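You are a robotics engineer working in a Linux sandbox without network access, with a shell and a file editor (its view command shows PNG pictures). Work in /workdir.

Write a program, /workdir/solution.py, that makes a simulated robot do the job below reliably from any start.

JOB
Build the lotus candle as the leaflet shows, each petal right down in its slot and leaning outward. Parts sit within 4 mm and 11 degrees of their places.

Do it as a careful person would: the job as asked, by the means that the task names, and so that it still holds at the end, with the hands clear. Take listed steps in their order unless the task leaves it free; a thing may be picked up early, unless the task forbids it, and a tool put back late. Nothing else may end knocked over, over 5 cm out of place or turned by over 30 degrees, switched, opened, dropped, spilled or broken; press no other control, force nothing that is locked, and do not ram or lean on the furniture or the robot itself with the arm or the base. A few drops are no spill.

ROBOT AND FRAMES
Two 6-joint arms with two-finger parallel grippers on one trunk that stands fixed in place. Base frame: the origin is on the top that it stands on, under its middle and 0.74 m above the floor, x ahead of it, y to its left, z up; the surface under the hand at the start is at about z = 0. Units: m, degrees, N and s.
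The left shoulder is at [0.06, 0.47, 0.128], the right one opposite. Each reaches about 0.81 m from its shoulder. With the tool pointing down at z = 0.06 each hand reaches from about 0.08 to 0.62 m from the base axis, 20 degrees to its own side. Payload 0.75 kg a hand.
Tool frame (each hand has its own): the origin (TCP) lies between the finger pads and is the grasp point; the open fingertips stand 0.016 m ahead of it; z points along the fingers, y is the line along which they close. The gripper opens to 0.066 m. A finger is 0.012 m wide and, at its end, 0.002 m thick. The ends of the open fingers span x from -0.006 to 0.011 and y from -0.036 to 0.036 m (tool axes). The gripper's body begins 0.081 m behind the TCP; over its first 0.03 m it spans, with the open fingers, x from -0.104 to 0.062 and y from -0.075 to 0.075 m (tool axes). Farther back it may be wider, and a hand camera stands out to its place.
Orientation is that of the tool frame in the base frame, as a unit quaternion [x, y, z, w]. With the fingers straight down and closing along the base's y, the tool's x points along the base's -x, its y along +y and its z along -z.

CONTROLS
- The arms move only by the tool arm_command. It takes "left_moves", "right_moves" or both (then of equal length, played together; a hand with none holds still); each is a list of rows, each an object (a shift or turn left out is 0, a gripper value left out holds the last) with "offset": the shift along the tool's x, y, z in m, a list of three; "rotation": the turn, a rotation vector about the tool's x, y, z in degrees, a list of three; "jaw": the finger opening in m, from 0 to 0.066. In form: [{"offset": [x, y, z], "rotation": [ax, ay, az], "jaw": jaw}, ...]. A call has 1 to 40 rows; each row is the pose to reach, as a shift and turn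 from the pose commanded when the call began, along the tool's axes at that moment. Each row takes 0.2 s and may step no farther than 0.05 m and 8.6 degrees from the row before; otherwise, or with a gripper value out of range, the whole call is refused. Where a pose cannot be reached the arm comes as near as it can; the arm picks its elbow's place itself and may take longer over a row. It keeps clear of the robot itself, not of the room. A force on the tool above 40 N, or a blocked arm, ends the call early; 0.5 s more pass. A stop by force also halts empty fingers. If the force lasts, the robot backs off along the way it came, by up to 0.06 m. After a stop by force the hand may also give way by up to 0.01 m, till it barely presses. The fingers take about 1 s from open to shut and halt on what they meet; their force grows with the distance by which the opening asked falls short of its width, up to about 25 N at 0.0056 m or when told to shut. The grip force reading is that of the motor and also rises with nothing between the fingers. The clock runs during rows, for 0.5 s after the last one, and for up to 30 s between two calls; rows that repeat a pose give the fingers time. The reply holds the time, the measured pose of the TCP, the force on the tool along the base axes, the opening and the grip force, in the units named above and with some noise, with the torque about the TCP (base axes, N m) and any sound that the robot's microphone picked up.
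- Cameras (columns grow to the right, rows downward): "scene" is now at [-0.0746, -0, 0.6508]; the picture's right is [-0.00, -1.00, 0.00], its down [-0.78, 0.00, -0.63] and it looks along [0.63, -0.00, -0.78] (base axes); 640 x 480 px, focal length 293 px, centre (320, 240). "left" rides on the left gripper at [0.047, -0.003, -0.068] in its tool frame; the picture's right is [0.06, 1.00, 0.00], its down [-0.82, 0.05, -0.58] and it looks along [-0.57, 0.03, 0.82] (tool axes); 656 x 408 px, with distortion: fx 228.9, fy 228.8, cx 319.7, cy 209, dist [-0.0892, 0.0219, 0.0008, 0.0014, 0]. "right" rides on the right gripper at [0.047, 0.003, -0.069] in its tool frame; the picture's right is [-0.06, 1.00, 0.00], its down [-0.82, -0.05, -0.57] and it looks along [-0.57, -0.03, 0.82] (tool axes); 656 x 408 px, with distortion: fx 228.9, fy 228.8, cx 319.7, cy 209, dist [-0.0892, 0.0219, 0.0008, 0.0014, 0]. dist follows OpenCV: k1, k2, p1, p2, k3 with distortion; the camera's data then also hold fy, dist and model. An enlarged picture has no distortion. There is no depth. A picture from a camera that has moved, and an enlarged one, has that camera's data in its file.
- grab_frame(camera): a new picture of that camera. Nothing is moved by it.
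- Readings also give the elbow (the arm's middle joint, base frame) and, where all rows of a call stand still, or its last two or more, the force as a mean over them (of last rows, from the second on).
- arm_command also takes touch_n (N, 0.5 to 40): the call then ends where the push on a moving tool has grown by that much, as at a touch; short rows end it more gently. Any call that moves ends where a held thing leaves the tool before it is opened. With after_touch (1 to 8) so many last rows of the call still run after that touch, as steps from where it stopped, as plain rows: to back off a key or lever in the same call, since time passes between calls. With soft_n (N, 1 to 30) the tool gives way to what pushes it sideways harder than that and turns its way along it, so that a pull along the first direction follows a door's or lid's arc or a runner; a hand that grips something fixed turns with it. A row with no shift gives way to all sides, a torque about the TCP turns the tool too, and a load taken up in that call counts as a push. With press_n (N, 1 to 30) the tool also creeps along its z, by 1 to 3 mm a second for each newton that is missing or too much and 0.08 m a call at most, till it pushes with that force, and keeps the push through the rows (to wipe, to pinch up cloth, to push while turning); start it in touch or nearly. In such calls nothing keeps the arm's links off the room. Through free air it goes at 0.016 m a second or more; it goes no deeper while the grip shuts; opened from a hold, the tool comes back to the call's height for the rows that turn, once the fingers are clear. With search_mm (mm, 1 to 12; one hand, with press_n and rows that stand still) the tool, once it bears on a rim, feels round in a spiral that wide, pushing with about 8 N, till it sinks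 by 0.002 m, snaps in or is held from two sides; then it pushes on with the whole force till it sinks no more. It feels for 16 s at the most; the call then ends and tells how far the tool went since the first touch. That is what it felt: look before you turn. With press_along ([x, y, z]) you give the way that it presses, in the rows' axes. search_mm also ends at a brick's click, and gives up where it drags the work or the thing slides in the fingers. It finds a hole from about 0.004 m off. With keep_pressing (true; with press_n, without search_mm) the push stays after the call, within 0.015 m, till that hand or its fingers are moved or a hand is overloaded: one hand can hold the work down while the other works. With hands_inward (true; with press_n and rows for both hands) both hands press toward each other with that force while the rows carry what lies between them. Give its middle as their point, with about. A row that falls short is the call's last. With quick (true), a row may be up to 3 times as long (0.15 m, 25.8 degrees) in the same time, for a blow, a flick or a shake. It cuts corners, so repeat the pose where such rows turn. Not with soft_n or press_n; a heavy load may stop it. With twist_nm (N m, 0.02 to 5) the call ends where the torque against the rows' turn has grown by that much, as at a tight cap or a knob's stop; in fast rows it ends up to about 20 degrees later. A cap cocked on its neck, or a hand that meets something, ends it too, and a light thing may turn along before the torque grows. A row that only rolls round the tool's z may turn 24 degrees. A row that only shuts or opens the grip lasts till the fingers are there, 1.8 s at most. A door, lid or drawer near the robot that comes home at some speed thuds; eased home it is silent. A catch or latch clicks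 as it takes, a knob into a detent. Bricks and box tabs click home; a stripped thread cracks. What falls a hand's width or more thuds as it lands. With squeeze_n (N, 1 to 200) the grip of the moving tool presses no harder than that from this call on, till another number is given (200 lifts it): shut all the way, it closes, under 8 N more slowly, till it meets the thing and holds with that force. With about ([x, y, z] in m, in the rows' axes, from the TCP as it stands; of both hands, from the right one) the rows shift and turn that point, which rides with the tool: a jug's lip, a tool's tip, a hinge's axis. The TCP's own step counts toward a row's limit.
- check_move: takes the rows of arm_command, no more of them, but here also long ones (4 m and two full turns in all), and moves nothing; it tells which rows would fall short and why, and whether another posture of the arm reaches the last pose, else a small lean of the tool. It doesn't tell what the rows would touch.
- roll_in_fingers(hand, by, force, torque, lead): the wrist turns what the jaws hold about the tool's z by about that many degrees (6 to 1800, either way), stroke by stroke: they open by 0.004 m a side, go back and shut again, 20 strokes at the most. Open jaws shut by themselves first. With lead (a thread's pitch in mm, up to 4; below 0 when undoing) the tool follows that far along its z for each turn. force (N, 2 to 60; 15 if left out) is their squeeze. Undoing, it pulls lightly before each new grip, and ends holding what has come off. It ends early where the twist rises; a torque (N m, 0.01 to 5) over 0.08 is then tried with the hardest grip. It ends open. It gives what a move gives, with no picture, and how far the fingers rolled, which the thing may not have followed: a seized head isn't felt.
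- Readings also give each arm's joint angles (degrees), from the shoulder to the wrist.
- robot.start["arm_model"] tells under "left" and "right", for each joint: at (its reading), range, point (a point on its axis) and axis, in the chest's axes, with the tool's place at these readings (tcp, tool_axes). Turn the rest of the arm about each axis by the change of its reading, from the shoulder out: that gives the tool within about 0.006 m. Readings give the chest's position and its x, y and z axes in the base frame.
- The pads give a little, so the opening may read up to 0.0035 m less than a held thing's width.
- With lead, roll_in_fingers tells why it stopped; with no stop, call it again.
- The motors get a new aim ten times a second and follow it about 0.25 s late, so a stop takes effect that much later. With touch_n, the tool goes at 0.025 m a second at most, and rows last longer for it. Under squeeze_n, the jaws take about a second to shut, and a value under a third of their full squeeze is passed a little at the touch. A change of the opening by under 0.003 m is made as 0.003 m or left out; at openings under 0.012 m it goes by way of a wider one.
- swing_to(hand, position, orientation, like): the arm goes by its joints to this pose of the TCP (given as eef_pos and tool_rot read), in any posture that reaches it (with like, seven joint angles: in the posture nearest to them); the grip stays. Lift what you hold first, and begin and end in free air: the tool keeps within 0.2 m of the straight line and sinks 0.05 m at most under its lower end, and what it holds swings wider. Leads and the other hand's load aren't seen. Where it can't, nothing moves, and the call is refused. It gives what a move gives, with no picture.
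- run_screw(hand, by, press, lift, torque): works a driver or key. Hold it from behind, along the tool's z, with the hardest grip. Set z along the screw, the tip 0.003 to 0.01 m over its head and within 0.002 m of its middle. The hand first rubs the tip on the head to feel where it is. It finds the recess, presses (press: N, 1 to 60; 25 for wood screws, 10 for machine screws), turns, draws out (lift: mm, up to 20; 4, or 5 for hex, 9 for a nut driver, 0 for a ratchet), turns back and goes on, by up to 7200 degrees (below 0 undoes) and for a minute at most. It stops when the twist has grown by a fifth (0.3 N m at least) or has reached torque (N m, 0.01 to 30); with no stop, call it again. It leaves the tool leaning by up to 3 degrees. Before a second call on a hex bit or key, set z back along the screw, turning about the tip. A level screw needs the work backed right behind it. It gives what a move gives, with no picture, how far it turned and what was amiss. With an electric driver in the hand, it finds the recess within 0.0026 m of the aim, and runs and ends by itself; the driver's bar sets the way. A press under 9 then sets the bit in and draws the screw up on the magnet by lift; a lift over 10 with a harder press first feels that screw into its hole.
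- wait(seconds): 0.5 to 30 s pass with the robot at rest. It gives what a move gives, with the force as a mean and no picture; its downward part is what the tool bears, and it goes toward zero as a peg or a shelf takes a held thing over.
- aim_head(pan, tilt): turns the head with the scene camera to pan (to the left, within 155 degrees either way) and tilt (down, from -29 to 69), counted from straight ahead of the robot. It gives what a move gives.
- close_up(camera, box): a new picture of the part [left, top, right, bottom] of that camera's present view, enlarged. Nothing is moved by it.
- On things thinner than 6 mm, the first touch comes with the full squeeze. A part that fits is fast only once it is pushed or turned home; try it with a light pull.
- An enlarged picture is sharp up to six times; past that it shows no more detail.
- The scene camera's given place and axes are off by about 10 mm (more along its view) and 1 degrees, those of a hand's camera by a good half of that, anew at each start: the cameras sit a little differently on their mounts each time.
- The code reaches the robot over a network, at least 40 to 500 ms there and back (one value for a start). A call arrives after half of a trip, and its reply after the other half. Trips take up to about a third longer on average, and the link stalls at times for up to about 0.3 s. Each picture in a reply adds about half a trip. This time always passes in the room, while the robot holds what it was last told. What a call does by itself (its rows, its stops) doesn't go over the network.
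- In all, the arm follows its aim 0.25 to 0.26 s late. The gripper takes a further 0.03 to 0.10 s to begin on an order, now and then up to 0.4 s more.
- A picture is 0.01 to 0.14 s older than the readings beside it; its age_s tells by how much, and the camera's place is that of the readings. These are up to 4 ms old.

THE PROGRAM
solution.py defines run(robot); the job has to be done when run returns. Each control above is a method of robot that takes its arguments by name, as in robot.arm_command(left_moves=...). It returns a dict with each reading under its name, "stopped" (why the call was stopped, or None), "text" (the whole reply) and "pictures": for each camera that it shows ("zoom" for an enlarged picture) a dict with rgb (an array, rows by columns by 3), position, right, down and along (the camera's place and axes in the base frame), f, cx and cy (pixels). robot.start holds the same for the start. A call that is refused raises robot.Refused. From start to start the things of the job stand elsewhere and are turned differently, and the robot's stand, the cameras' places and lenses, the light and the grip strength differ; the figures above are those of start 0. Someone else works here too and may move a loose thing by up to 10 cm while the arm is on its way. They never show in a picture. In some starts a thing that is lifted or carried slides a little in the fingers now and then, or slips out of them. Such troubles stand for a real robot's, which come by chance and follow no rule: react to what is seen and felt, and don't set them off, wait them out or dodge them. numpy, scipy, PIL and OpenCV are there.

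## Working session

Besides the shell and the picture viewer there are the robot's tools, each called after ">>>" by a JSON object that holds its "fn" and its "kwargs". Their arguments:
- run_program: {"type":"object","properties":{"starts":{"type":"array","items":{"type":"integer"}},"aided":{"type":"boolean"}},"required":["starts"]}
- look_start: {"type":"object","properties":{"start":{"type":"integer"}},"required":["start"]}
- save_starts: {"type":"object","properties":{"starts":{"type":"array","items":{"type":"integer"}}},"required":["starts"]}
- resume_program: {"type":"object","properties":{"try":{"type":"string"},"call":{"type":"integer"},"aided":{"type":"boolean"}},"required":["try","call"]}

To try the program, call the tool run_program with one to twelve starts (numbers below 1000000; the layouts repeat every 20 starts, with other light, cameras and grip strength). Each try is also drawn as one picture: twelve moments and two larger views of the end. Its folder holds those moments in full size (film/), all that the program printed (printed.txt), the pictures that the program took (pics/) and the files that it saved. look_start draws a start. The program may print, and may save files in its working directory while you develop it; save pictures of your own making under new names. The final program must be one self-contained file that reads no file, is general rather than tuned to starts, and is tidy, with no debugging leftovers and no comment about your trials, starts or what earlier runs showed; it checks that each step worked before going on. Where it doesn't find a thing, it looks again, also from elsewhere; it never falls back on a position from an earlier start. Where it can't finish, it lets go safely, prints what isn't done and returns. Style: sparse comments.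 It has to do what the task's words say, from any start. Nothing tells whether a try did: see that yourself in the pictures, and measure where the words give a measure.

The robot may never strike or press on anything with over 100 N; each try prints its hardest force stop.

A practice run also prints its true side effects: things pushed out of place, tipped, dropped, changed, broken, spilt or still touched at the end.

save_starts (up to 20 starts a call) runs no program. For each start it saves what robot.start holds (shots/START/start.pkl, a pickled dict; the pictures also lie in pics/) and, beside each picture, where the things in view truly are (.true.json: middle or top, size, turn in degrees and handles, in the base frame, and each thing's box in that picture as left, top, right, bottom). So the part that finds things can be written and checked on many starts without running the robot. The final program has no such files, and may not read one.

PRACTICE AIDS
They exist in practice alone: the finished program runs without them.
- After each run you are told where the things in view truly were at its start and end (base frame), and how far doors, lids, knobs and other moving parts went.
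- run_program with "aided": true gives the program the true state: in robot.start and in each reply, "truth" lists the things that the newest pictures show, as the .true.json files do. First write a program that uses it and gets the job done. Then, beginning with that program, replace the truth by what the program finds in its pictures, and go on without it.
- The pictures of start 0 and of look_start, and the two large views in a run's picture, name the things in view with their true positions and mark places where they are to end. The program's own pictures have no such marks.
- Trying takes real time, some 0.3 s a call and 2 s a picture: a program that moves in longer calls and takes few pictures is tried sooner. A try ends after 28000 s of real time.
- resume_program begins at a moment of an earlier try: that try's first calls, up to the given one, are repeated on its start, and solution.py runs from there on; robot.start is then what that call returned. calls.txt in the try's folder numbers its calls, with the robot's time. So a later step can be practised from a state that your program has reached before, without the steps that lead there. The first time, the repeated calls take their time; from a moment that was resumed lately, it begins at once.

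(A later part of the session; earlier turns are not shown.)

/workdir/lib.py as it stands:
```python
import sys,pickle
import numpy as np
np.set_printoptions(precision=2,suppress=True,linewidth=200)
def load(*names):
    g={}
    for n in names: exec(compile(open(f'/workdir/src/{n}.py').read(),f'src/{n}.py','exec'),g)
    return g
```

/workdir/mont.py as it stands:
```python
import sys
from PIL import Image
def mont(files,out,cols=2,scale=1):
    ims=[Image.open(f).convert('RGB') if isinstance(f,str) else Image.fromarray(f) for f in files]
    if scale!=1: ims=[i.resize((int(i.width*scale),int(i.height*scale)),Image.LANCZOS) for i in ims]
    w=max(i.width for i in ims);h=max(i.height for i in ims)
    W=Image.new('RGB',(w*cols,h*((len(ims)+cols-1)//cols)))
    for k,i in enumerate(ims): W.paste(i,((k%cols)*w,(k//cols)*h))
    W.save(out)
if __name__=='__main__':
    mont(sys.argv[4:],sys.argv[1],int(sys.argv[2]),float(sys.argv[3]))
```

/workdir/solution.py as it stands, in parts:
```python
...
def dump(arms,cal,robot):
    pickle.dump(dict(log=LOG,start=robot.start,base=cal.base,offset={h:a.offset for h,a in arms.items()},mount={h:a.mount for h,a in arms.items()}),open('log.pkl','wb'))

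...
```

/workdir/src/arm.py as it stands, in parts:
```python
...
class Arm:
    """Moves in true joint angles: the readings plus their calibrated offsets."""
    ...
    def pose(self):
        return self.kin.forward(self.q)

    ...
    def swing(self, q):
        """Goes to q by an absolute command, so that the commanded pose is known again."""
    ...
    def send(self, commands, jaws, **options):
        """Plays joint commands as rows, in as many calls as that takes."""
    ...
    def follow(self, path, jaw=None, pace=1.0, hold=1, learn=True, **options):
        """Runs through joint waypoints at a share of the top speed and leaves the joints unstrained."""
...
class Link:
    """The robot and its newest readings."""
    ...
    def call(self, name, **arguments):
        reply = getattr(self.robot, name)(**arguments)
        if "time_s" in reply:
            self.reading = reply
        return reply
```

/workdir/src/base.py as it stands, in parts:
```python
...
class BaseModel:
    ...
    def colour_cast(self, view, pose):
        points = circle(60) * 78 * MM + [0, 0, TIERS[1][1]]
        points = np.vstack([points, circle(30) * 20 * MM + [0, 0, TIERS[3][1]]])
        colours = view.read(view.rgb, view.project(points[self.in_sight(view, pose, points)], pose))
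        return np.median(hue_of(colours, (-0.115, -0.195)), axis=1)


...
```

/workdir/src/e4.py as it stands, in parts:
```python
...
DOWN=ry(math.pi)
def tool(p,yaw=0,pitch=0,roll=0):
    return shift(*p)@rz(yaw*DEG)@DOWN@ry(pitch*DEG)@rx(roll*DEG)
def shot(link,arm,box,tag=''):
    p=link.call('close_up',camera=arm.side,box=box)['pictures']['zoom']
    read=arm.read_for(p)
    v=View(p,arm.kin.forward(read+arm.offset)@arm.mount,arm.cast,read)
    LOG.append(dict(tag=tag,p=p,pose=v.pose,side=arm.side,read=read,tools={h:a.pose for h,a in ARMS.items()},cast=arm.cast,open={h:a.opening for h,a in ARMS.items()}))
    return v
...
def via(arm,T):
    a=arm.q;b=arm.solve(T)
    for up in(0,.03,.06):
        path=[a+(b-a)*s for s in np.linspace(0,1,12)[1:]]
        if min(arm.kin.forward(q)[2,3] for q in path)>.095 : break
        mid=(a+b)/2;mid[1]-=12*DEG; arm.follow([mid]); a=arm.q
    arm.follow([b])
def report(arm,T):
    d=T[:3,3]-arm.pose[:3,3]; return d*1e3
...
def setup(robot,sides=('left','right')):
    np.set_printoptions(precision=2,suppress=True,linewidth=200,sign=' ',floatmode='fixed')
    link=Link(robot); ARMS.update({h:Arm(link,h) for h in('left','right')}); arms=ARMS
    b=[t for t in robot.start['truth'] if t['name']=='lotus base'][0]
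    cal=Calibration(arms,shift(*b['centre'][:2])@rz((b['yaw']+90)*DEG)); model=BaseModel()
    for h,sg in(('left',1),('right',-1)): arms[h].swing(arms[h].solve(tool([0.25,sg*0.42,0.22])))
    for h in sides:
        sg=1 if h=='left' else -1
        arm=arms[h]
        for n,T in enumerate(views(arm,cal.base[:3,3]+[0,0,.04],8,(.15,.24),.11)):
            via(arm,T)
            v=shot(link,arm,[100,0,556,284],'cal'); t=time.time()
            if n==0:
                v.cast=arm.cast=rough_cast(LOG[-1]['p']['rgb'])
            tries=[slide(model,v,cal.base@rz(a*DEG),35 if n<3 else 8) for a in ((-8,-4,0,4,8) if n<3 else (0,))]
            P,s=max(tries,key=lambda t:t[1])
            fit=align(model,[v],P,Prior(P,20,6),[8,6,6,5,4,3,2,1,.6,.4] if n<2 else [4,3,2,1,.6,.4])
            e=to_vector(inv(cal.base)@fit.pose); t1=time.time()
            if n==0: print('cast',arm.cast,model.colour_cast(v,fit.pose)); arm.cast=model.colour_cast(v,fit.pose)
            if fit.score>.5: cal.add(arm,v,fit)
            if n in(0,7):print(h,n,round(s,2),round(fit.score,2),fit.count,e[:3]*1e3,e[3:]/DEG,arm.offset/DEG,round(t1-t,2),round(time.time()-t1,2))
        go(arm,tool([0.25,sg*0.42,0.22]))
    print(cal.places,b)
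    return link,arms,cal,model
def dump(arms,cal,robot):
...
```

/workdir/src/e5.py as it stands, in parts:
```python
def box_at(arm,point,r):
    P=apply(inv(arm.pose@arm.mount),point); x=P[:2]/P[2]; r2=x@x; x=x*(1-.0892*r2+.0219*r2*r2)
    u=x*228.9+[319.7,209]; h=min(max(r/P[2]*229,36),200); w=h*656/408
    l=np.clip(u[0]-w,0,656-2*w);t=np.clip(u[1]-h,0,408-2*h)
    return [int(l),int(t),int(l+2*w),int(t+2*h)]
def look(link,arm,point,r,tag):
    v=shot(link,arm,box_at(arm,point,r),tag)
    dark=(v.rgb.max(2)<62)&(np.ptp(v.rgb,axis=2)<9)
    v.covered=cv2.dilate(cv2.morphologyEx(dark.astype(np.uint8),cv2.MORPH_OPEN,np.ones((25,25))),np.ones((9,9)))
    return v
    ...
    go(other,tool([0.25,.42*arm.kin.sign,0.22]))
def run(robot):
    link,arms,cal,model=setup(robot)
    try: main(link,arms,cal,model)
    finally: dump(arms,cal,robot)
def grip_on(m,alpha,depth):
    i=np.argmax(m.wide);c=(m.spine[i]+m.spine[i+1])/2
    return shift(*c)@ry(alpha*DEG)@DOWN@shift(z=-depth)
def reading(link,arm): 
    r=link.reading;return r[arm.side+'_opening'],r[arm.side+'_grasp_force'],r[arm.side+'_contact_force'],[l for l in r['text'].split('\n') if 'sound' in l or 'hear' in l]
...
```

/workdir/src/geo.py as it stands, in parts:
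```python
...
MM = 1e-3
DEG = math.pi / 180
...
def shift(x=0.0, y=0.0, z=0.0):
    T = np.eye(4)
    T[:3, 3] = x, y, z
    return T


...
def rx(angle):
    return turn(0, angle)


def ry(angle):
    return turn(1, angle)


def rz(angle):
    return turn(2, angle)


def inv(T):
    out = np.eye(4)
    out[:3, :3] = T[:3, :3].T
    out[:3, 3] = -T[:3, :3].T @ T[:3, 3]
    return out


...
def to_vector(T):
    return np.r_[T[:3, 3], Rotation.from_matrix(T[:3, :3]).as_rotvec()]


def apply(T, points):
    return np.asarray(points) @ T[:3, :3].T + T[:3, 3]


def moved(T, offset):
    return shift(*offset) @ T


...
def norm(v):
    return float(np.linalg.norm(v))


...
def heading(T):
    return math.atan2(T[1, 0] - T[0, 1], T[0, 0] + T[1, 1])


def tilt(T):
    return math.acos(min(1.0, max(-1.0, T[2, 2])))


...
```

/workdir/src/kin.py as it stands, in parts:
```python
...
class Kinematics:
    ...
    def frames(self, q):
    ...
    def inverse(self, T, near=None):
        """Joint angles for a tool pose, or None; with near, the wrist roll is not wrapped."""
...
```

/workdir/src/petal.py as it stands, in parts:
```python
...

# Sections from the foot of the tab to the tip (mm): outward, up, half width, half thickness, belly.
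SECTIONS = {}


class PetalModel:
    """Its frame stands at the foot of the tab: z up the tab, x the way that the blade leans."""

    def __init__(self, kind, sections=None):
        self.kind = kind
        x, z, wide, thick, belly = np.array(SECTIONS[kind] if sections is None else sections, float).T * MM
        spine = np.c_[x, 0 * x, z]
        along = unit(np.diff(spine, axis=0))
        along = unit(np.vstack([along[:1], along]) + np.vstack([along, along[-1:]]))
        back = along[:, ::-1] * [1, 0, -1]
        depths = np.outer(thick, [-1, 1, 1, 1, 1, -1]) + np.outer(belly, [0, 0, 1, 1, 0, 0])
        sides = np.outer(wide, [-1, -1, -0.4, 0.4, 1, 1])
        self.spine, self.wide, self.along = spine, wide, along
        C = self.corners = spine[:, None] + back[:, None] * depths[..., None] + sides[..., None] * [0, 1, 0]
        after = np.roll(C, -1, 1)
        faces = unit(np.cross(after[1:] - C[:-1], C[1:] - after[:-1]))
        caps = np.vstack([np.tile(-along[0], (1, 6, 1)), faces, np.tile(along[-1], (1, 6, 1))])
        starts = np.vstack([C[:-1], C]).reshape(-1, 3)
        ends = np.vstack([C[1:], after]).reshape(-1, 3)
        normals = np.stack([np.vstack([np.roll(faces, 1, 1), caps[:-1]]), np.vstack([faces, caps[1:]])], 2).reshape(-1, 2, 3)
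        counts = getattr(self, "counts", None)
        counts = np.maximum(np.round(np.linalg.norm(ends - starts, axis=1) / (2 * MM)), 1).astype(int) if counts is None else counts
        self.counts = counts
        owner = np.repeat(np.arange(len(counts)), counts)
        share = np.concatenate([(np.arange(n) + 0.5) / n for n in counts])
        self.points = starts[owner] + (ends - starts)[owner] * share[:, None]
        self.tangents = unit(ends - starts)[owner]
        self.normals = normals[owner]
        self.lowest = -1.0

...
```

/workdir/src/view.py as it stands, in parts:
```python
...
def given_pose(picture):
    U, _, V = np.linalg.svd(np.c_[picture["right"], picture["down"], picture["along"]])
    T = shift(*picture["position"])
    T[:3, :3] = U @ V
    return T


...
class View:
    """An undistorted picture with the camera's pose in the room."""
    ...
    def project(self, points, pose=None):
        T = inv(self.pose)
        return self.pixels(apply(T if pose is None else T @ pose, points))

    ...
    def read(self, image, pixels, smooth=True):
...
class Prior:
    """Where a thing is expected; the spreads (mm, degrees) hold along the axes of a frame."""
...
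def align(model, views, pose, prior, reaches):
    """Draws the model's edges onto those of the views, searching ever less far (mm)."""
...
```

View /workdir/v/a.png

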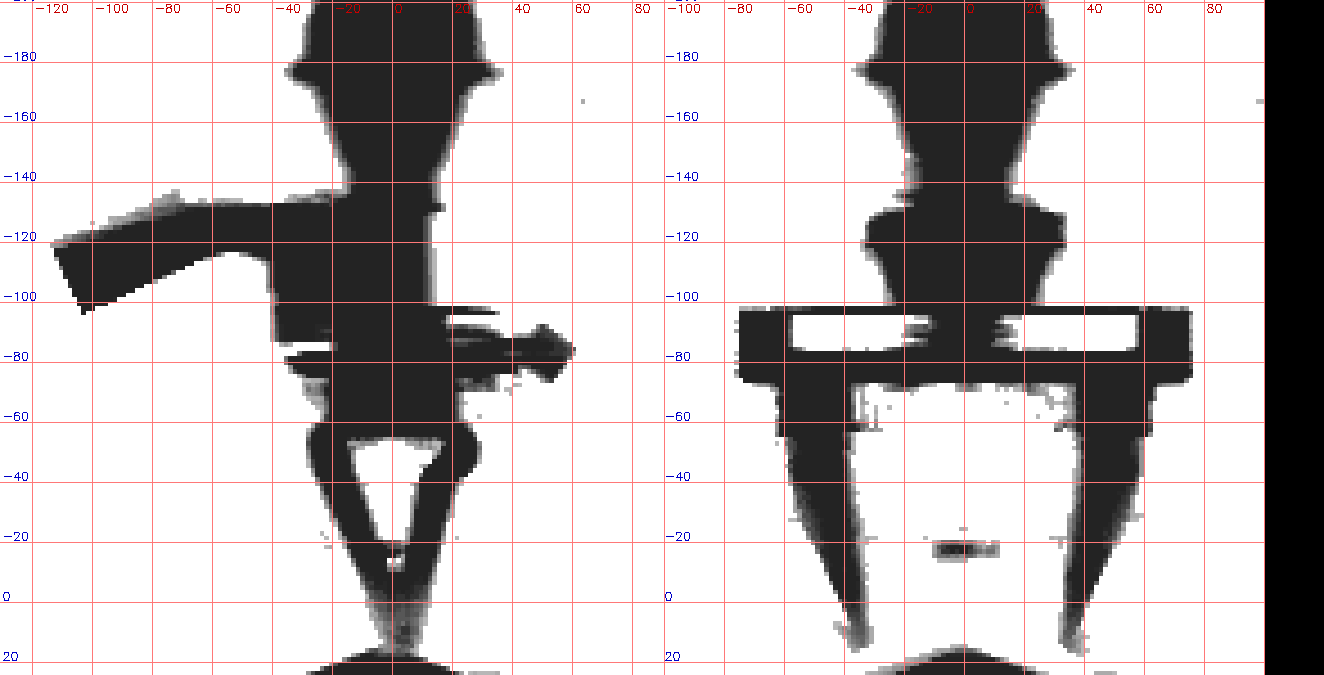

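View /workdir/v/b.png

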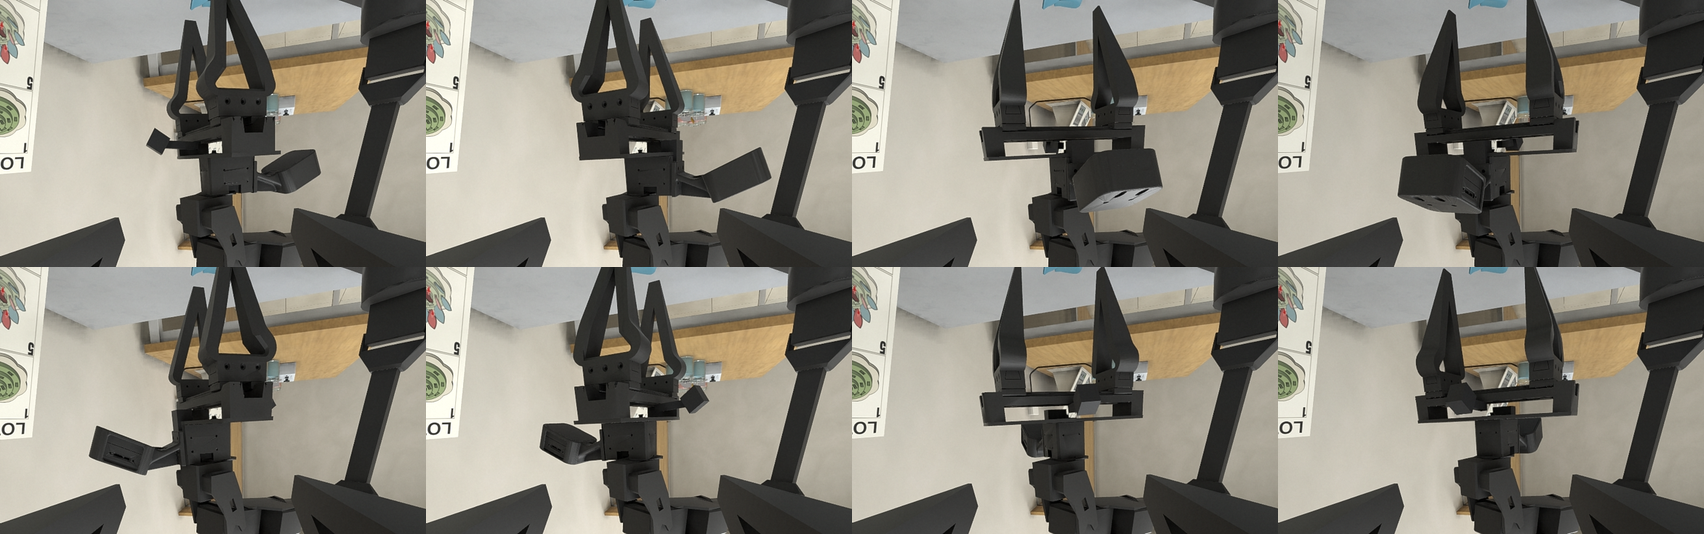

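```bash
cd /workdir && python3 - <<'EOF'
s=open('src/petal.py').read()
s=s.replace('''# Sections from the foot of the tab to the tip (mm): outward, up, half width, half thickness, belly.
SECTIONS = {}
''','''# Sections from the foot of the tab to the tip, in mm. Rows: outward, up, half width, half thickness, belly.
SECTIONS = {
    "blue": [[0, 0, 0, 1.2, 2.9, 6.0, 9.3, 12.7, 16.2, 19.9, 23.6, 27.3, 30.9, 34.5, 37.7, 40.4],
             [0, 0.8, 13.5, 18.4, 21.5, 24.9, 28.0, 31.0, 33.9, 36.6, 39.3, 41.9, 44.7, 47.5, 50.9, 54.7],
             [7.3, 8, 8, 11.3, 13.9, 16.7, 18.8, 20.3, 20.5, 20.4, 18.9, 17.1, 14.4, 10.4, 5.6, 0.7],
             [1.8, 2.5, 2.5, 1.85, 1.55, 1.5, 1.45, 1.45, 1.4, 1.35, 1.3, 1.3, 1.25, 1.2, 1.2, 1.15],
             [0, 0, 0, 0.3, 1.3, 2.0, 2.6, 3.1, 3.3, 3.3, 2.9, 2.4, 1.7, 0.9, 0.3, 0]],
    "pink": [[0, 0, 0, 0.2, 0.8, 2.5, 4.3, 6.4, 8.6, 11.1, 13.6, 16.1, 18.6, 21.1, 23.1, 24.8],
             [0, 0.8, 13.6, 16.8, 19.8, 23.9, 27.9, 31.8, 35.6, 39.2, 42.9, 46.5, 50.2, 53.7, 57.7, 61.8],
             [7.3, 8, 8, 9.6, 11.5, 14.2, 16.6, 18.0, 18.5, 18.5, 17.3, 15.6, 13.2, 9.6, 5.1, 0.7],
             [1.8, 2.5, 2.5, 1.9, 1.65, 1.6, 1.55, 1.55, 1.5, 1.5, 1.45, 1.45, 1.4, 1.35, 1.35, 1.3],
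             [0, 0, 0, 0.2, 1.0, 1.6, 2.2, 2.7, 2.8, 2.8, 2.5, 2.0, 1.4, 0.8, 0.2, 0]],
    "white": [[0, 0, 0, 0, 0.1, 0.7, 1.3, 2.1, 3.0, 4.0, 5.1, 6.2, 7.4, 8.6, 9.4, 10.2],
              [0, 0.8, 13.6, 16.8, 19.7, 23.5, 27.4, 31.1, 34.9, 38.7, 42.4, 46.1, 49.7, 53.4, 57.2, 61.0],
              [7.3, 8, 8, 8.6, 9.9, 12.2, 14.0, 15.3, 15.55, 15.5, 14.5, 13.1, 11.1, 7.9, 4.3, 0.7],
              [1.8, 2.5, 2.5, 2.0, 1.8, 1.75, 1.7, 1.65, 1.6, 1.55, 1.5, 1.45, 1.4, 1.35, 1.3, 1.2],
              [0, 0, 0, 0.2, 0.8, 1.3, 1.8, 2.2, 2.25, 2.25, 2.0, 1.6, 1.2, 0.6, 0.2, 0]],
}
''')
s=s.replace("np.array(SECTIONS[kind] if sections is None else sections, float).T * MM","np.array(SECTIONS[kind], float) * MM").replace("kind, sections=None","kind")
s=s.replace('''        counts = getattr(self, "counts", None)
''','').replace(".astype(int) if counts is None else counts\n        self.counts = counts",".astype(int)")
open('src/petal.py','w').write(s)
EOF
cat > t1.py <<'EOF'
from lib import *
globals().update(load('geo','kin','view','base','petal'))
from mont import mont
ims=[]
for run,tags in(('010_start5',['finger']),('011_start5',['atblue','heldpink','inwhite','atwhite','cal'])):
  d=pickle.load(open(f'runs/{run}/log.pkl','rb'))
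  for e in [e for t in tags for e in [x for x in d['log'] if x['tag']==t][-3 if t=='finger' else -1:]]:
    h=e['side'];v=View(e['p'],inv(e['tools'][h])@e['pose'],e['cast']);im=(255*(e['p']['rgb']/255)**.6).astype(np.uint8);o=e['open'][h]/2*1e3
    for sg in(1,-1):
        P=np.array([[x,sg*(o+y),z] for z,xs,ys in[(16,(-4,8),(0,2)),(-38,(-25,21),(3.5,24))] for x in xs for y in ys])*MM
        cv2.polylines(im,[cv2.convexHull((v.project(P)*16).astype(np.int32))],True,(255,0,0),1,shift=4)
    ims.append(im);print(o)
mont(ims,'v/a.png',3,.9)
EOF
python3 t1.py
```

```text
19.95
15.5
0.0
26.55
17.8
15.0
21.45
33.0
```

View /workdir/v/a.png

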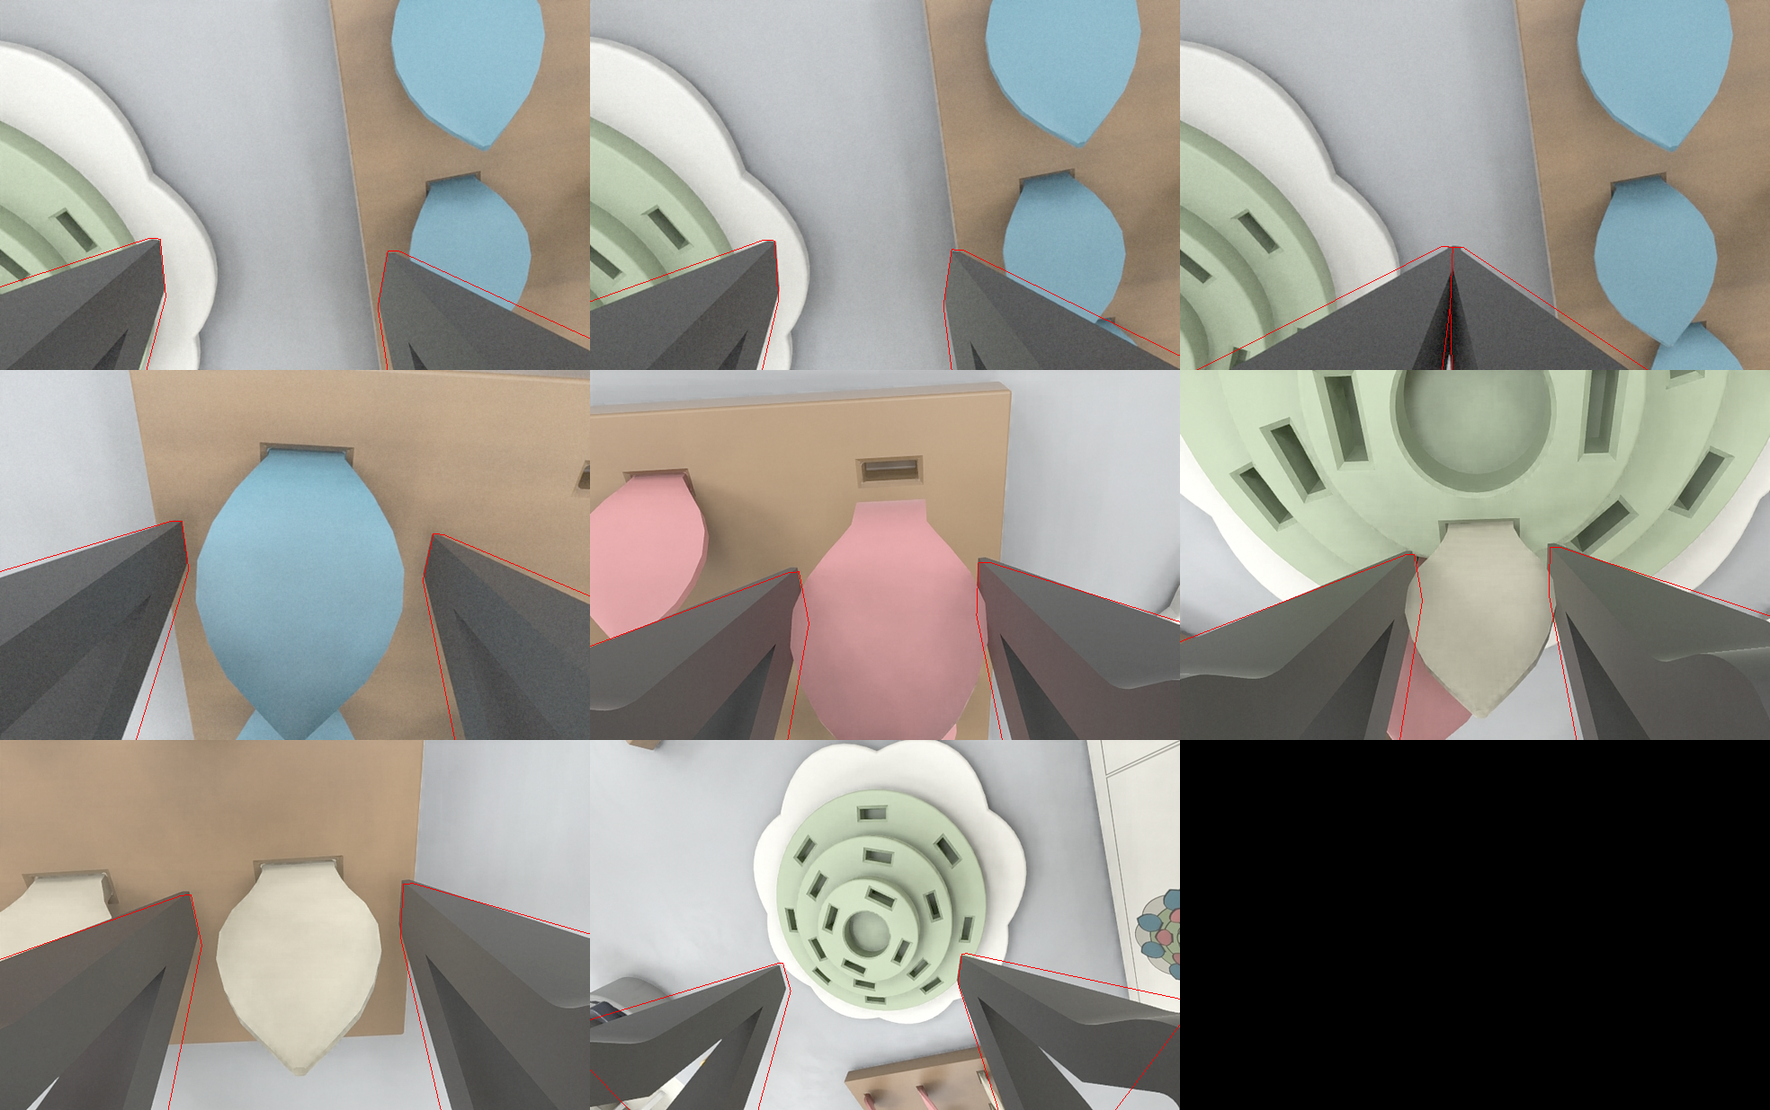

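```bash
cd /workdir && cat > src/e6.py <<'EOF'

def finger_corners(opening, side):
    return np.array([[x, side * (opening / 2 / MM + y), z] for z, xs, ys in [(16, (-4, 8), (0, 2)), (-38, (-25, 21), (3.5, 24))] for x in xs for y in ys]) * MM
def look(link,arm,point,r,tag,front=False):
    v=shot(link,arm,box_at(arm,point,r),tag)
    for s in(1,-1):
        P=finger_corners(arm.opening,s); P=P[P[:,0]>0] if front else P
        cv2.fillConvexPoly(v.covered,cv2.convexHull(v.project(P,v.pose@inv(arm.mount)).astype(np.int32)),1)
    v.covered=cv2.dilate(v.covered,np.ones((5,5)))
    return v
def sh(T):
    return '[%.1f %.1f %.1f | y%.1f p%.1f r%.1f]'%(*(T[:3,3]*1e3),*(Rotation.from_matrix(T[:3,:3]).as_euler('ZYX')/DEG))
def shv(T):
    v=to_vector(T);return '[%.1f %.1f %.1f | %.1f %.1f %.1f]'%(*(v[:3]*1e3),*(v[3:]/DEG))
def waist(m): return (m.spine[8]+m.spine[9])/2
def grip(m,alpha,depth,yaw=0,roll=0):
    return shift(*waist(m))@rz(yaw*DEG)@rx(roll*DEG)@ry(alpha*DEG)@DOWN@shift(-.002,0,-depth)
def held(link,arm,m,G,tag,wide=False):
    m.lowest=-1;H=arm.pose@inv(G);v=look(link,arm,apply(H,m.spine[6]),.04,tag,True);C=shift(*waist(m))
    fs=[align(m,[v],H@C@ry(a*DEG)@inv(C),Prior(H,3,20,H@C),[6,4,3,2,1,.6,.4]) for a in((-40,-20,0,20,40) if wide else (0,))]
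    f=max(fs,key=lambda f:f.score)
    print(' ',tag,'%.2f'%f.score,shv(inv(H@C)@f.pose@C),arm.opening);return inv(f.pose)@arm.pose
def seen(link,arm,m,P,tag,prior,reach=(4,3,2,1,.6,.4)):
    v=look(link,arm,apply(P,m.spine[6]),.045,tag);f=align(m,[v],P,prior,reach);print(' ',tag,'%.2f'%f.score,sh(f.pose));return f.pose
def line(arm,T,pace=.4,**k):
    p=arm.line(T)
    if p is None: raise RuntimeError('no line')
    arm.follow(p,pace=pace,**k)
def jaw(arm,j,**k): arm.send([arm.command]*2,[j,j],**k)
def lying(m,x,y,yaw,pitch):
    T=shift(x,y)@rz(yaw*DEG)@ry(pitch*DEG)@shift(*-waist(m));return moved(T,[0,0,-apply(T,m.corners)[...,2].min()])
def main(link,arms,cal,model):
    TR=[t for t in link.robot.start['truth'] if 'petal' in t['name']]
    def standing(pt):
        t=min(TR,key=lambda t:norm(np.array(t['centre'][:2])-pt))
        P=shift(*t['centre'])@rz((t['yaw']+90)*DEG)@ry(4*DEG)@shift(.0025-t['size'][1]/2,0,-t['size'][2]/2);P[2,3]=.008;return P
    for h,kind,pt,spot,tent in[('left','blue',[.287,.186],(.17,.16),54),('right','pink',[.247,-.214],(.15,-.22),69)]:
      try:
        arm=arms[h];m=PetalModel(kind);P=standing(pt);W=2*m.wide.max()+.014
        via(arm,moved(P@grip(m,0,.005),[0,0,.07]));jaw(arm,W)
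        for yaw,roll in([(10,0),(20,0),(0,12),(0,24),(0,0)] if kind=='blue' else [(15,0),(0,15),(0,0)]):
            print(kind,'yaw',yaw,'roll',roll)
            G=grip(m,0,.007,yaw,roll);m.lowest=.013
            line(arm,moved(P@G,[0,0,.04]));P=seen(link,arm,m,P,'pre',Prior(P,[5,5,.3],[.5,1,5]))
            line(arm,P@G);G=inv(P)@arm.pose;jaw(arm,0.,squeeze_n=200);line(arm,moved(arm.pose,[0,0,.02]),.2)
            G=held(link,arm,m,G,'held')
            if not(yaw or roll): break
            link.call('wait',seconds=10);G=held(link,arm,m,G,'later')
            U=shift(*P[:3,3])@rz(heading(P))
            line(arm,moved(U@G,[0,0,.015]));line(arm,moved(U@G,[0,0,.001]),.1);jaw(arm,W);line(arm,moved(arm.pose,[0,0,.04]))
        line(arm,moved(arm.pose,[0,0,.07]))
        w=waist(m);lever=math.atan2(w[0],w[2]);reach=norm(w)
        for squeeze,by in((200,30),(6,-30),(12,30)):
            U=shift(*spot,0)@rz(-20*DEG*-arm.kin.sign)@ry(-lever)
            line(arm,moved(U@G,[0,0,.09]),.8);line(arm,moved(U@G,[0,0,.01]));jaw(arm,0.,squeeze_n=squeeze)
            G=held(link,arm,m,G,'before')
            line(arm,moved(U@G,[0,0,-.002]),.1);C=moved(U,[0,0,-.002])@shift(*w)
            print('pivot',squeeze,by,link.reading[h+'_grasp_force'],report(arm,moved(U@G,[0,0,-.002])))
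            q=arm.q;path=[]
            for a in np.linspace(0,by,8)[1:]: q=arm.kin.inverse(C@ry(a*DEG)@inv(C)@moved(U@G,[0,0,-.002]),q);path.append(q)
            arm.follow(path,pace=.4,learn=False);line(arm,moved(arm.pose,[0,0,.02]),.2)
            G=held(link,arm,m,shift(*w)@ry(by*DEG)@shift(*-w)@G,'after',True)
        jaw(arm,0.,squeeze_n=200)
        # lay down and pick again
        for pitch,tiltby in((tent,0),(tent,30)):
            U=lying(m,*spot,-20*-arm.kin.sign,pitch);T=U@G
            low=min(apply(T,finger_corners(.04,1))[:,2].min(),apply(T,[[-.104,0,-.096]])[0,2]);up=max(.002-low,.001);print('lay',low,tilt(T@DOWN)/DEG)
            line(arm,moved(T,[0,0,.05]));line(arm,moved(T,[0,0,up]),.2);jaw(arm,W);line(arm,moved(arm.pose,[0,0,.04]))
            G=grip(m,tiltby-pitch,0);G=inv(U)@moved(U@G,[0,0,.0005-apply(U@G,finger_corners(.04,1))[:,2].min()])
            line(arm,moved(U@G,[0,0,.035]));m.lowest=-1;U=seen(link,arm,m,U,'lies',Prior(U,[8,8,.3],[1,1,10]),(8,6,4,3,2,1,.6,.4))
            c=apply(U,w);T=U@G;T=moved(T,c-apply(T,[.002,0,.016-c[2]/math.cos(tiltby*DEG)]));T=moved(T,[0,0,.0005-apply(T,finger_corners(.04,1))[:,2].min()])
            line(arm,T,.2);print('at',report(arm,T),apply(inv(arm.pose),c)*1e3);look(link,arm,c,.04,'low')
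            G=inv(U)@arm.pose;jaw(arm,0.);line(arm,moved(arm.pose,[0,0,.04]),.2);G=held(link,arm,m,G,'picked',True)
        jaw(arm,W)
      except Exception as e: print('failed',repr(e))
      line(arm,moved(arm.pose,[0,0,.1]));via(arm,tool([0.25,-.42*arm.kin.sign,0.22]))
EOF
python3 - <<'EOF'
s=open('/workdir/src/e5.py').read()
i=s.index('def look');j=s.index('def run(');k=s.index('def grip_on')
open('/workdir/src/e6h.py','w').write(s[:i]+s[j:k])
s=open('/workdir/src/e4.py').read()
s=s.replace("if n==0: print('cast',arm.cast,model.colour_cast(v,fit.pose)); arm.cast","if n==0: arm.cast").replace("if n in(0,7):print","if 0:print").replace("    print(cal.places,b)\n","")
open('/workdir/src/e4.py','w').write(s)
EOF
cd src && cat geo.py kin.py view.py base.py petal.py arm.py calib.py e4.py e6h.py e6.py > ../solution.py
```

```text
(no output)
```

>>> {"fn": "run_program", "kwargs": {"starts": [5], "aided": true}}

```text
start 5: the program ran to its end; ended at 457 s after 228 calls; force stops 0; side effects: none; picture: runs/012_start5/film.png
truly, at the start (base frame, m): lotus base middle [0.345, -0.021, 0.026], turned -95.0 degrees; lotus petal middle [0.288, 0.326, 0.035], turned -90.0 degrees; lotus petal middle [0.224, 0.263, 0.002], turned -19.0 degrees; lotus petal middle [0.287, 0.186, 0.035], turned -90.0 degrees; lotus petal middle [0.358, 0.326, 0.035], turned -90.0 degrees; lotus petal middle [0.357, 0.256, 0.035], turned -90.0 degrees; lotus petal middle [0.357, 0.186, 0.035], turned -90.0 degrees; lotus petal middle [0.369, 0.447, 0.002], turned -62.0 degrees; lotus petal middle [0.427, 0.203, 0.035], turned -90.0 degrees; lotus petal middle [0.247, -0.214, 0.039], turned -92.0 degrees; lotus petal middle [0.245, -0.284, 0.039], turned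 -92.0 degrees; lotus petal middle [0.243, -0.354, 0.039], turned -92.0 degrees; lotus petal middle [0.317, -0.216, 0.039], turned -92.0 degrees; lotus petal middle [0.315, -0.286, 0.039], turned -92.0 degrees; lotus petal middle [0.313, -0.356, 0.039], turned -92.0 degrees; lotus petal middle [0.381, -0.21, 0.038], turned -92.0 degrees
truly, at the end (base frame, m): lotus base middle [0.345, -0.021, 0.026], turned -95.0 degrees; lotus petal middle [0.287, 0.326, 0.035], turned -90.0 degrees; lotus petal middle [0.224, 0.263, 0.002], turned -19.0 degrees; lotus petal middle [0.168, 0.158, 0.002], turned -110.0 degrees; lotus petal middle [0.357, 0.326, 0.035], turned -90.0 degrees; lotus petal middle [0.357, 0.256, 0.035], turned -90.0 degrees; lotus petal middle [0.357, 0.186, 0.035], turned -90.0 degrees; lotus petal middle [0.369, 0.447, 0.002], turned -62.0 degrees; lotus petal middle [0.427, 0.203, 0.035], turned -90.0 degrees; lotus petal middle [0.147, -0.226, 0.002], turned -70.0 degrees; lotus petal middle [0.245, -0.284, 0.039], turned -92.0 degrees; lotus petal middle [0.243, -0.354, 0.039], turned -92.0 degrees; lotus petal middle [0.317, -0.216, 0.039], turned -92.0 degrees; lotus petal middle [0.315, -0.286, 0.039], turned -92.0 degrees; lotus petal middle [0.313, -0.356, 0.039], turned -92.0 degrees; lotus petal middle [0.38, -0.21, 0.038], turned -92.0 degrees
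l 12
  pre 0.92 [263.0 189.0 8.0 | y-0.5 p3.3 r-0.0]
  held 0.76 [-0.2 -1.0 -0.1 | 0.7 -0.8 -0.4] 0.0399
  later 0.75 [-0.0 0.0 0.2 | 0.1 0.1 0.2] 0.0399
blue yaw 0 roll 24
  pre 0.89 [263.0 188.9 7.8 | y0.7 p3.7 r-0.2]
  held 0.75 [-0.5 0.5 0.0 | -1.5 -1.5 -2.2] 0.0376
  later 0.76 [-0.1 0.3 -0.1 | -0.1 0.3 0.5] 0.0373
blue yaw 0 roll 0
  pre 0.89 [263.3 188.4 8.0 | y0.1 p3.2 r-0.4]
  held 0.76 [-0.4 -0.1 -0.1 | -0.2 -1.1 -0.9] 0.0396
  before 0.88 [-0.2 0.4 -0.3 | 0.4 -0.3 0.5] 0.0396
pivot 200 30 33.0 [-1.02 -0.09 -2.48]
  after 0.92 [0.3 -0.3 0.2 | -0.2 30.4 0.0] 0.0396
  before 0.87 [0.3 0.0 -0.2 | 0.4 -1.2 0.4] 0.0403
pivot 6 -30 7.1 [-0.87  0.63 -1.99]
  after 0.98 [0.4 -0.1 1.3 | -0.1 1.8 -0.9] 0.0403
  before 0.94 [0.3 -0.0 0.4 | -0.1 -0.1 0.1] 0.0399
pivot 12 30 12.1 [-2.24  0.66 -2.30]
  after 0.96 [0.3 -0.0 0.3 | 0.3 31.9 -0.4] 0.0399
lay -0.0030965437654821154 22.4682599142802
  lies 1.00 [134.3 173.4 1.9 | y-19.8 p53.8 r0.2]
at [ 0.81 -0.05  0.49] [ 1.21  0.23  7.79]
  picked 0.95 [-0.1 0.1 -0.6 | -0.4 -0.2 -0.2] 0.0399
lay 0.00041240244375121207 0.5122401566987835
  lies 0.91 [133.1 172.8 1.9 | y-20.3 p54.2 r-0.2]
at [ 0.41  0.20  0.47] [ 0.14  0.30  9.35]
  picked 0.89 [0.7 -0.1 -0.1 | -0.2 -1.9 -0.3] 0.0399
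pink yaw 15 roll 0
  pre 0.99 [231.8 -211.2 8.2 | y-1.8 p3.3 r-0.1]
  held 0.70 [-0.3 -0.0 0.0 | -0.6 -0.1 -1.0] 0.0353
  later 0.72 [0.1 -0.3 -0.2 | 0.3 -0.1 0.4] 0.0353
pink yaw 0 roll 15
  pre 0.97 [231.9 -211.6 8.3 | y-1.6 p3.1 r-0.1]
  held 0.69 [-0.3 -0.3 -0.7 | -0.3 -0.5 -1.0] 0.036
  later 0.70 [0.1 -0.0 -0.2 | 0.0 -0.0 0.3] 0.036
pink yaw 0 roll 0
  pre 1.00 [231.8 -211.6 8.3 | y-2.0 p3.0 r-0.0]
  held 0.73 [-0.3 -0.4 -0.3 | 0.1 0.2 0.0] 0.0356
  before 0.82 [0.4 0.7 0.1 | 0.0 0.0 0.2] 0.0356
pivot 200 30 33.0 [-0.60 -0.43 -2.61]
  after 0.84 [-0.4 -0.2 -0.0 | -0.5 31.4 -0.4] 0.0356
  before 0.85 [0.3 -0.2 0.2 | 0.2 0.1 0.5] 0.0363
pivot 6 -30 6.4 [-0.94 -0.88 -2.00]
  after 0.85 [1.4 0.2 2.1 | 0.3 2.3 -0.2] 0.0366
  before 0.81 [0.2 0.3 0.1 | -0.0 -0.1 -0.1] 0.0363
pivot 12 30 12.3 [-1.16 -0.25 -1.96]
  after 0.88 [0.0 -0.3 0.4 | -1.2 33.5 0.4] 0.0363
lay -0.00390163409083028 31.807995645705393
  lies 0.98 [112.7 -233.8 2.6 | y19.4 p68.9 r-0.1]
at [ 0.06  0.20  0.15] [ 1.87  0.16  9.47]
  picked 0.84 [-0.2 0.4 0.2 | -0.1 -0.2 0.1] 0.036
lay -3.449761863886375e-05 0.17308887903571288
  lies 0.97 [114.1 -234.9 2.5 | y19.8 p68.9 r-0.3]
at [ 0.20 -0.08  0.78] [ 0.48 -0.08 10.46]
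  picked 0.86 [0.0 0.1 -0.2 | -0.1 -1.0 -0.2] 0.036
```

```bash
cd /workdir && head -c 2200 runs/012_start5/printed.txt
```

```text
blue yaw 10 roll 0
  pre 0.92 [263.3 188.8 7.9 | y-0.4 p3.6 r-0.1]
  held 0.77 [-0.4 -1.4 0.4 | 1.5 -0.5 0.4] 0.0399
  later 0.79 [-0.3 0.1 -0.1 | -0.1 0.1 -0.2] 0.0399
blue yaw 20 roll 0
  pre 0.93 [263.0 188.9 8.1 | y-0.2 p3.3 r0.0]
  held 0.72 [0.4 -0.6 -0.6 | 0.5 -0.2 -0.6] 0.0396
  later 0.75 [-0.3 0.3 0.3 | 0.0 0.1 0.1] 0.0396
blue yaw 0 roll 12
  pre 0.92 [263.0 189.0 8.0 | y-0.5 p3.3 r-0.0]
  held 0.76 [-0.2 -1.0 -0.1 | 0.7 -0.8 -0.4] 0.0399
  later 0.75 [-0.0 0.0 0.2 | 0.1 0.1 0.2] 0.0399
blue yaw 0 roll 24
  pre 0.89 [263.0 188.9 7.8 | y0.7 p3.7 r-0.2]
  held 0.75 [-0.5 0.5 0.0 | -1.5 -1.5 -2.2] 0.0376
  later 0.76 [-0.1 0.3 -0.1 | -0.1 0.3 0.5] 0.0373
blue yaw 0 roll 0
  pre 0.89 [263.3 188.4 8.0 | y0.1 p3.2 r-0.4]
  held 0.76 [-0.4 -0.1 -0.1 | -0.2 -1.1 -0.9] 0.0396
  before 0.88 [-0.2 0.4 -0.3 | 0.4 -0.3 0.5] 0.0396
pivot 200 30 33.0 [-1.02 -0.09 -2.48]
  after 0.92 [0.3 -0.3 0.2 | -0.2 30.4 0.0] 0.0396
  before 0.87 [0.3 0.0 -0.2 | 0.4 -1.2 0.4] 0.0403
pivot 6 -30 7.1 [-0.87  0.63 -1.99]
  after 0.98 [0.4 -0.1 1.3 | -0.1 1.8 -0.9] 0.0403
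  before 0.94 [0.3 -0.0 0.4 | -0.1 -0.1 0.1] 0.0399
pivot 12 30 12.1 [-2.24  0.66 -2.30]
  after 0.96 [0.3 -0.0 0.3 | 0.3 31.9 -0.4] 0.0399
lay -0.0030965437654821154 22.4682599142802
  lies 1.00 [134.3 173.4 1.9 | y-19.8 p53.8 r0.2]
at [ 0.81 -0.05  0.49] [ 1.21  0.23  7.79]
  picked 0.95 [-0.1 0.1 -0.6 | -0.4 -0.2 -0.2] 0.0399
lay 0.00041240244375121207 0.5122401566987835
  lies 0.91 [133.1 172.8 1.9 | y-20.3 p54.2 r-0.2]
at [ 0.41  0.20  0.47] [ 0.14  0.30  9.35]
  picked 0.89 [0.7 -0.1 -0.1 | -0.2 -1.9 -0.3] 0.0399
pink yaw 15 roll 0
  pre 0.99 [231.8 -211.2 8.2 | y-1.8 p3.3 r-0.1]
  held 0.70 [-0.3 -0.0 0.0 | -0.6 -0.1 -1.0] 0.0353
  later 0.72 [0.1 -0.3 -0.2 | 0.3 -0.1 0.4] 0.0353
pink yaw 0 roll 15
  pre 0.97 [231.9 -211.6 8.3 | y-1.6 p3.1 r-0.1]
  held 0.69 [-0.3 -0.3 -0.7 | -0.3 -0.5 -1.0] 0.036
  later 0.70 [0.1 -0.0 -0.2 | 0.0 -0.0 0.3] 0.036
pink yaw 0 roll 0
  pre 1.00 [231.8 -211.6 8.3 | y-2.0 p3.0 r-0.0]
  held 0.73 [-0.3 -0.4 -0.3 | 0.1 0.2 0.0] 0.0356
  before 0.82 [0.4 0.7 0.1 | 0.0 0.0 0.2] 0.0356
pivot 200 30 33.0 [-0.60 -0.43 -2.61]
  after 0.84 [-0.4 -0.2 -0.0 | -0.5 31.4 -0.4] 0.0356
  before
```

```bash
cd /workdir
python3 - <<'EOF'
from lib import *
globals().update(load('geo','kin'))
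import json,glob
for s in range(20):
    T=json.load(open(glob.glob(f'shots/{s}/pics/*scene.true.json')[0]))
    T=T if isinstance(T,list) else T['things']
    print(s,' '.join('%s(%d,%d,%d y%d t%d)'%('bpw'[[41,37,31].index(round(t['size'][0]*1e3))],*(np.array(t['centre'])*1e3),(t['yaw']+270)%360-180,t.get('tilt',0)) for t in T if 'petal' in t['name'] and t.get('tilt',0)>8))
st=pickle.load(open('shots/0/start.pkl','rb'));k=Kinematics(st,'left');print(k.limits.T/DEG)
for q in([0,-40,60,0,100,0],[10,-35,55,0,105,0],[0,-30,60,0,90,0]):
    F=k.frames(np.array(q)*DEG);print(F[2][:3,3],F[3][:3,3],F[-1][:3,3],F[-1][:3,2])
EOF
cat > src/e7.py <<'EOF'
import pickle
def run(robot):
    link=Link(robot);arms={h:Arm(link,h) for h in('left','right')}
    for a in arms.values(): a.swing(np.array([0,-30,60,0,95,0])*DEG)
    out={'start':robot.start}
    z=lambda b:link.call('close_up',camera='scene',box=b)['pictures']['zoom']
    out['two']=[z([x,y,x+320,y+240]) for y in(0,240) for x in(0,320)]
    b=[t for t in robot.start['truth'] if t['name']=='lotus base'][0]['centre'];p=robot.start['pictures']['scene']
    u=apply(inv(given_pose(p)),b);u=(u[:2]/u[2]*p['f']+[320,240]).astype(int)
    out['base']=z([int(u[0]-64),int(u[1]-48),int(u[0]+64),int(u[1]+48)])
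    pickle.dump(out,open('log.pkl','wb'))
EOF
cd src && cat geo.py kin.py view.py arm.py e7.py > ../solution.py
```

```text
0 b(321,399,2 y174 t54) b(497,228,2 y146 t54)
1 b(288,437,2 y-93 t54) b(463,396,2 y-71 t54)
2 b(349,360,2 y25 t54) b(443,228,2 y87 t54) p(157,-344,2 y-21 t69)
3 b(132,338,2 y58 t54) b(277,429,2 y131 t54) p(215,-245,21 y-1 t59)
4 b(382,392,2 y-75 t54) b(552,226,4 y-91 t51)
5 b(224,263,2 y71 t54) b(369,447,2 y28 t54)
6 b(466,361,2 y-155 t54) p(233,-262,21 y-2 t59)
7 b(535,241,2 y18 t54) p(164,-236,2 y-62 t69)
8 b(305,399,19 y-42 t25) b(476,278,2 y-84 t54)
9 b(255,348,2 y132 t54) b(470,311,2 y-82 t54)
10 b(140,57,2 y-141 t54) b(202,304,2 y-90 t54) b(439,175,19 y-152 t39) p(189,-288,2 y8 t69) p(227,-441,15 y-24 t44)
11 b(240,255,2 y-130 t54) b(333,319,2 y-17 t54) b(461,226,19 y159 t39)
12 b(311,387,2 y20 t54) b(387,382,2 y6 t54) b(413,109,2 y-89 t54) p(60,-201,2 y-177 t69)
13 b(145,191,2 y168 t54) b(278,418,2 y-116 t54) b(437,237,2 y-60 t54)
14 b(373,395,2 y-25 t54) b(564,315,2 y34 t54)
15 b(179,286,17 y10 t26) b(281,383,2 y70 t54) b(477,284,2 y-14 t54) p(177,-288,2 y-78 t69) p(71,-237,2 y117 t69)
16 b(569,140,2 y-44 t54) p(195,-476,2 y-112 t69)
17 b(203,217,19 y-17 t39) b(377,345,2 y-157 t54) b(411,202,19 y148 t29)
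18 b(165,225,17 y14 t26) b(266,329,16 y-105 t29) b(548,183,2 y-83 t54) p(277,-549,2 y-87 t69)
19 b(194,355,2 y-176 t54) b(487,271,2 y-111 t54) p(190,-256,2 y-87 t69) p(119,-357,2 y-156 t69)
[[-175. -104.    2. -175. -105. -175.]
 [ 175.   70.  178.  175.  126.  175.]]
[-0.09  0.47  0.4 ] [0.02 0.47 0.68] [0.19 0.47 0.58] [ 0.87  0.   -0.5 ]
[-0.06  0.49  0.41] [0.04 0.47 0.69] [0.2  0.45 0.58] [ 0.81 -0.14 -0.57]
[-0.04  0.47  0.42] [0.11 0.47 0.68] [0.28 0.47 0.58] [ 0.87  0.   -0.5 ]
```

```bash
cd /workdir/src && sed -i 's/\[0,-30,60,0,95,0\]/[0,-25,85,0,100,0]/' e7.py && cat geo.py kin.py view.py arm.py e7.py > ../solution.py
```

```text
(no output)
```

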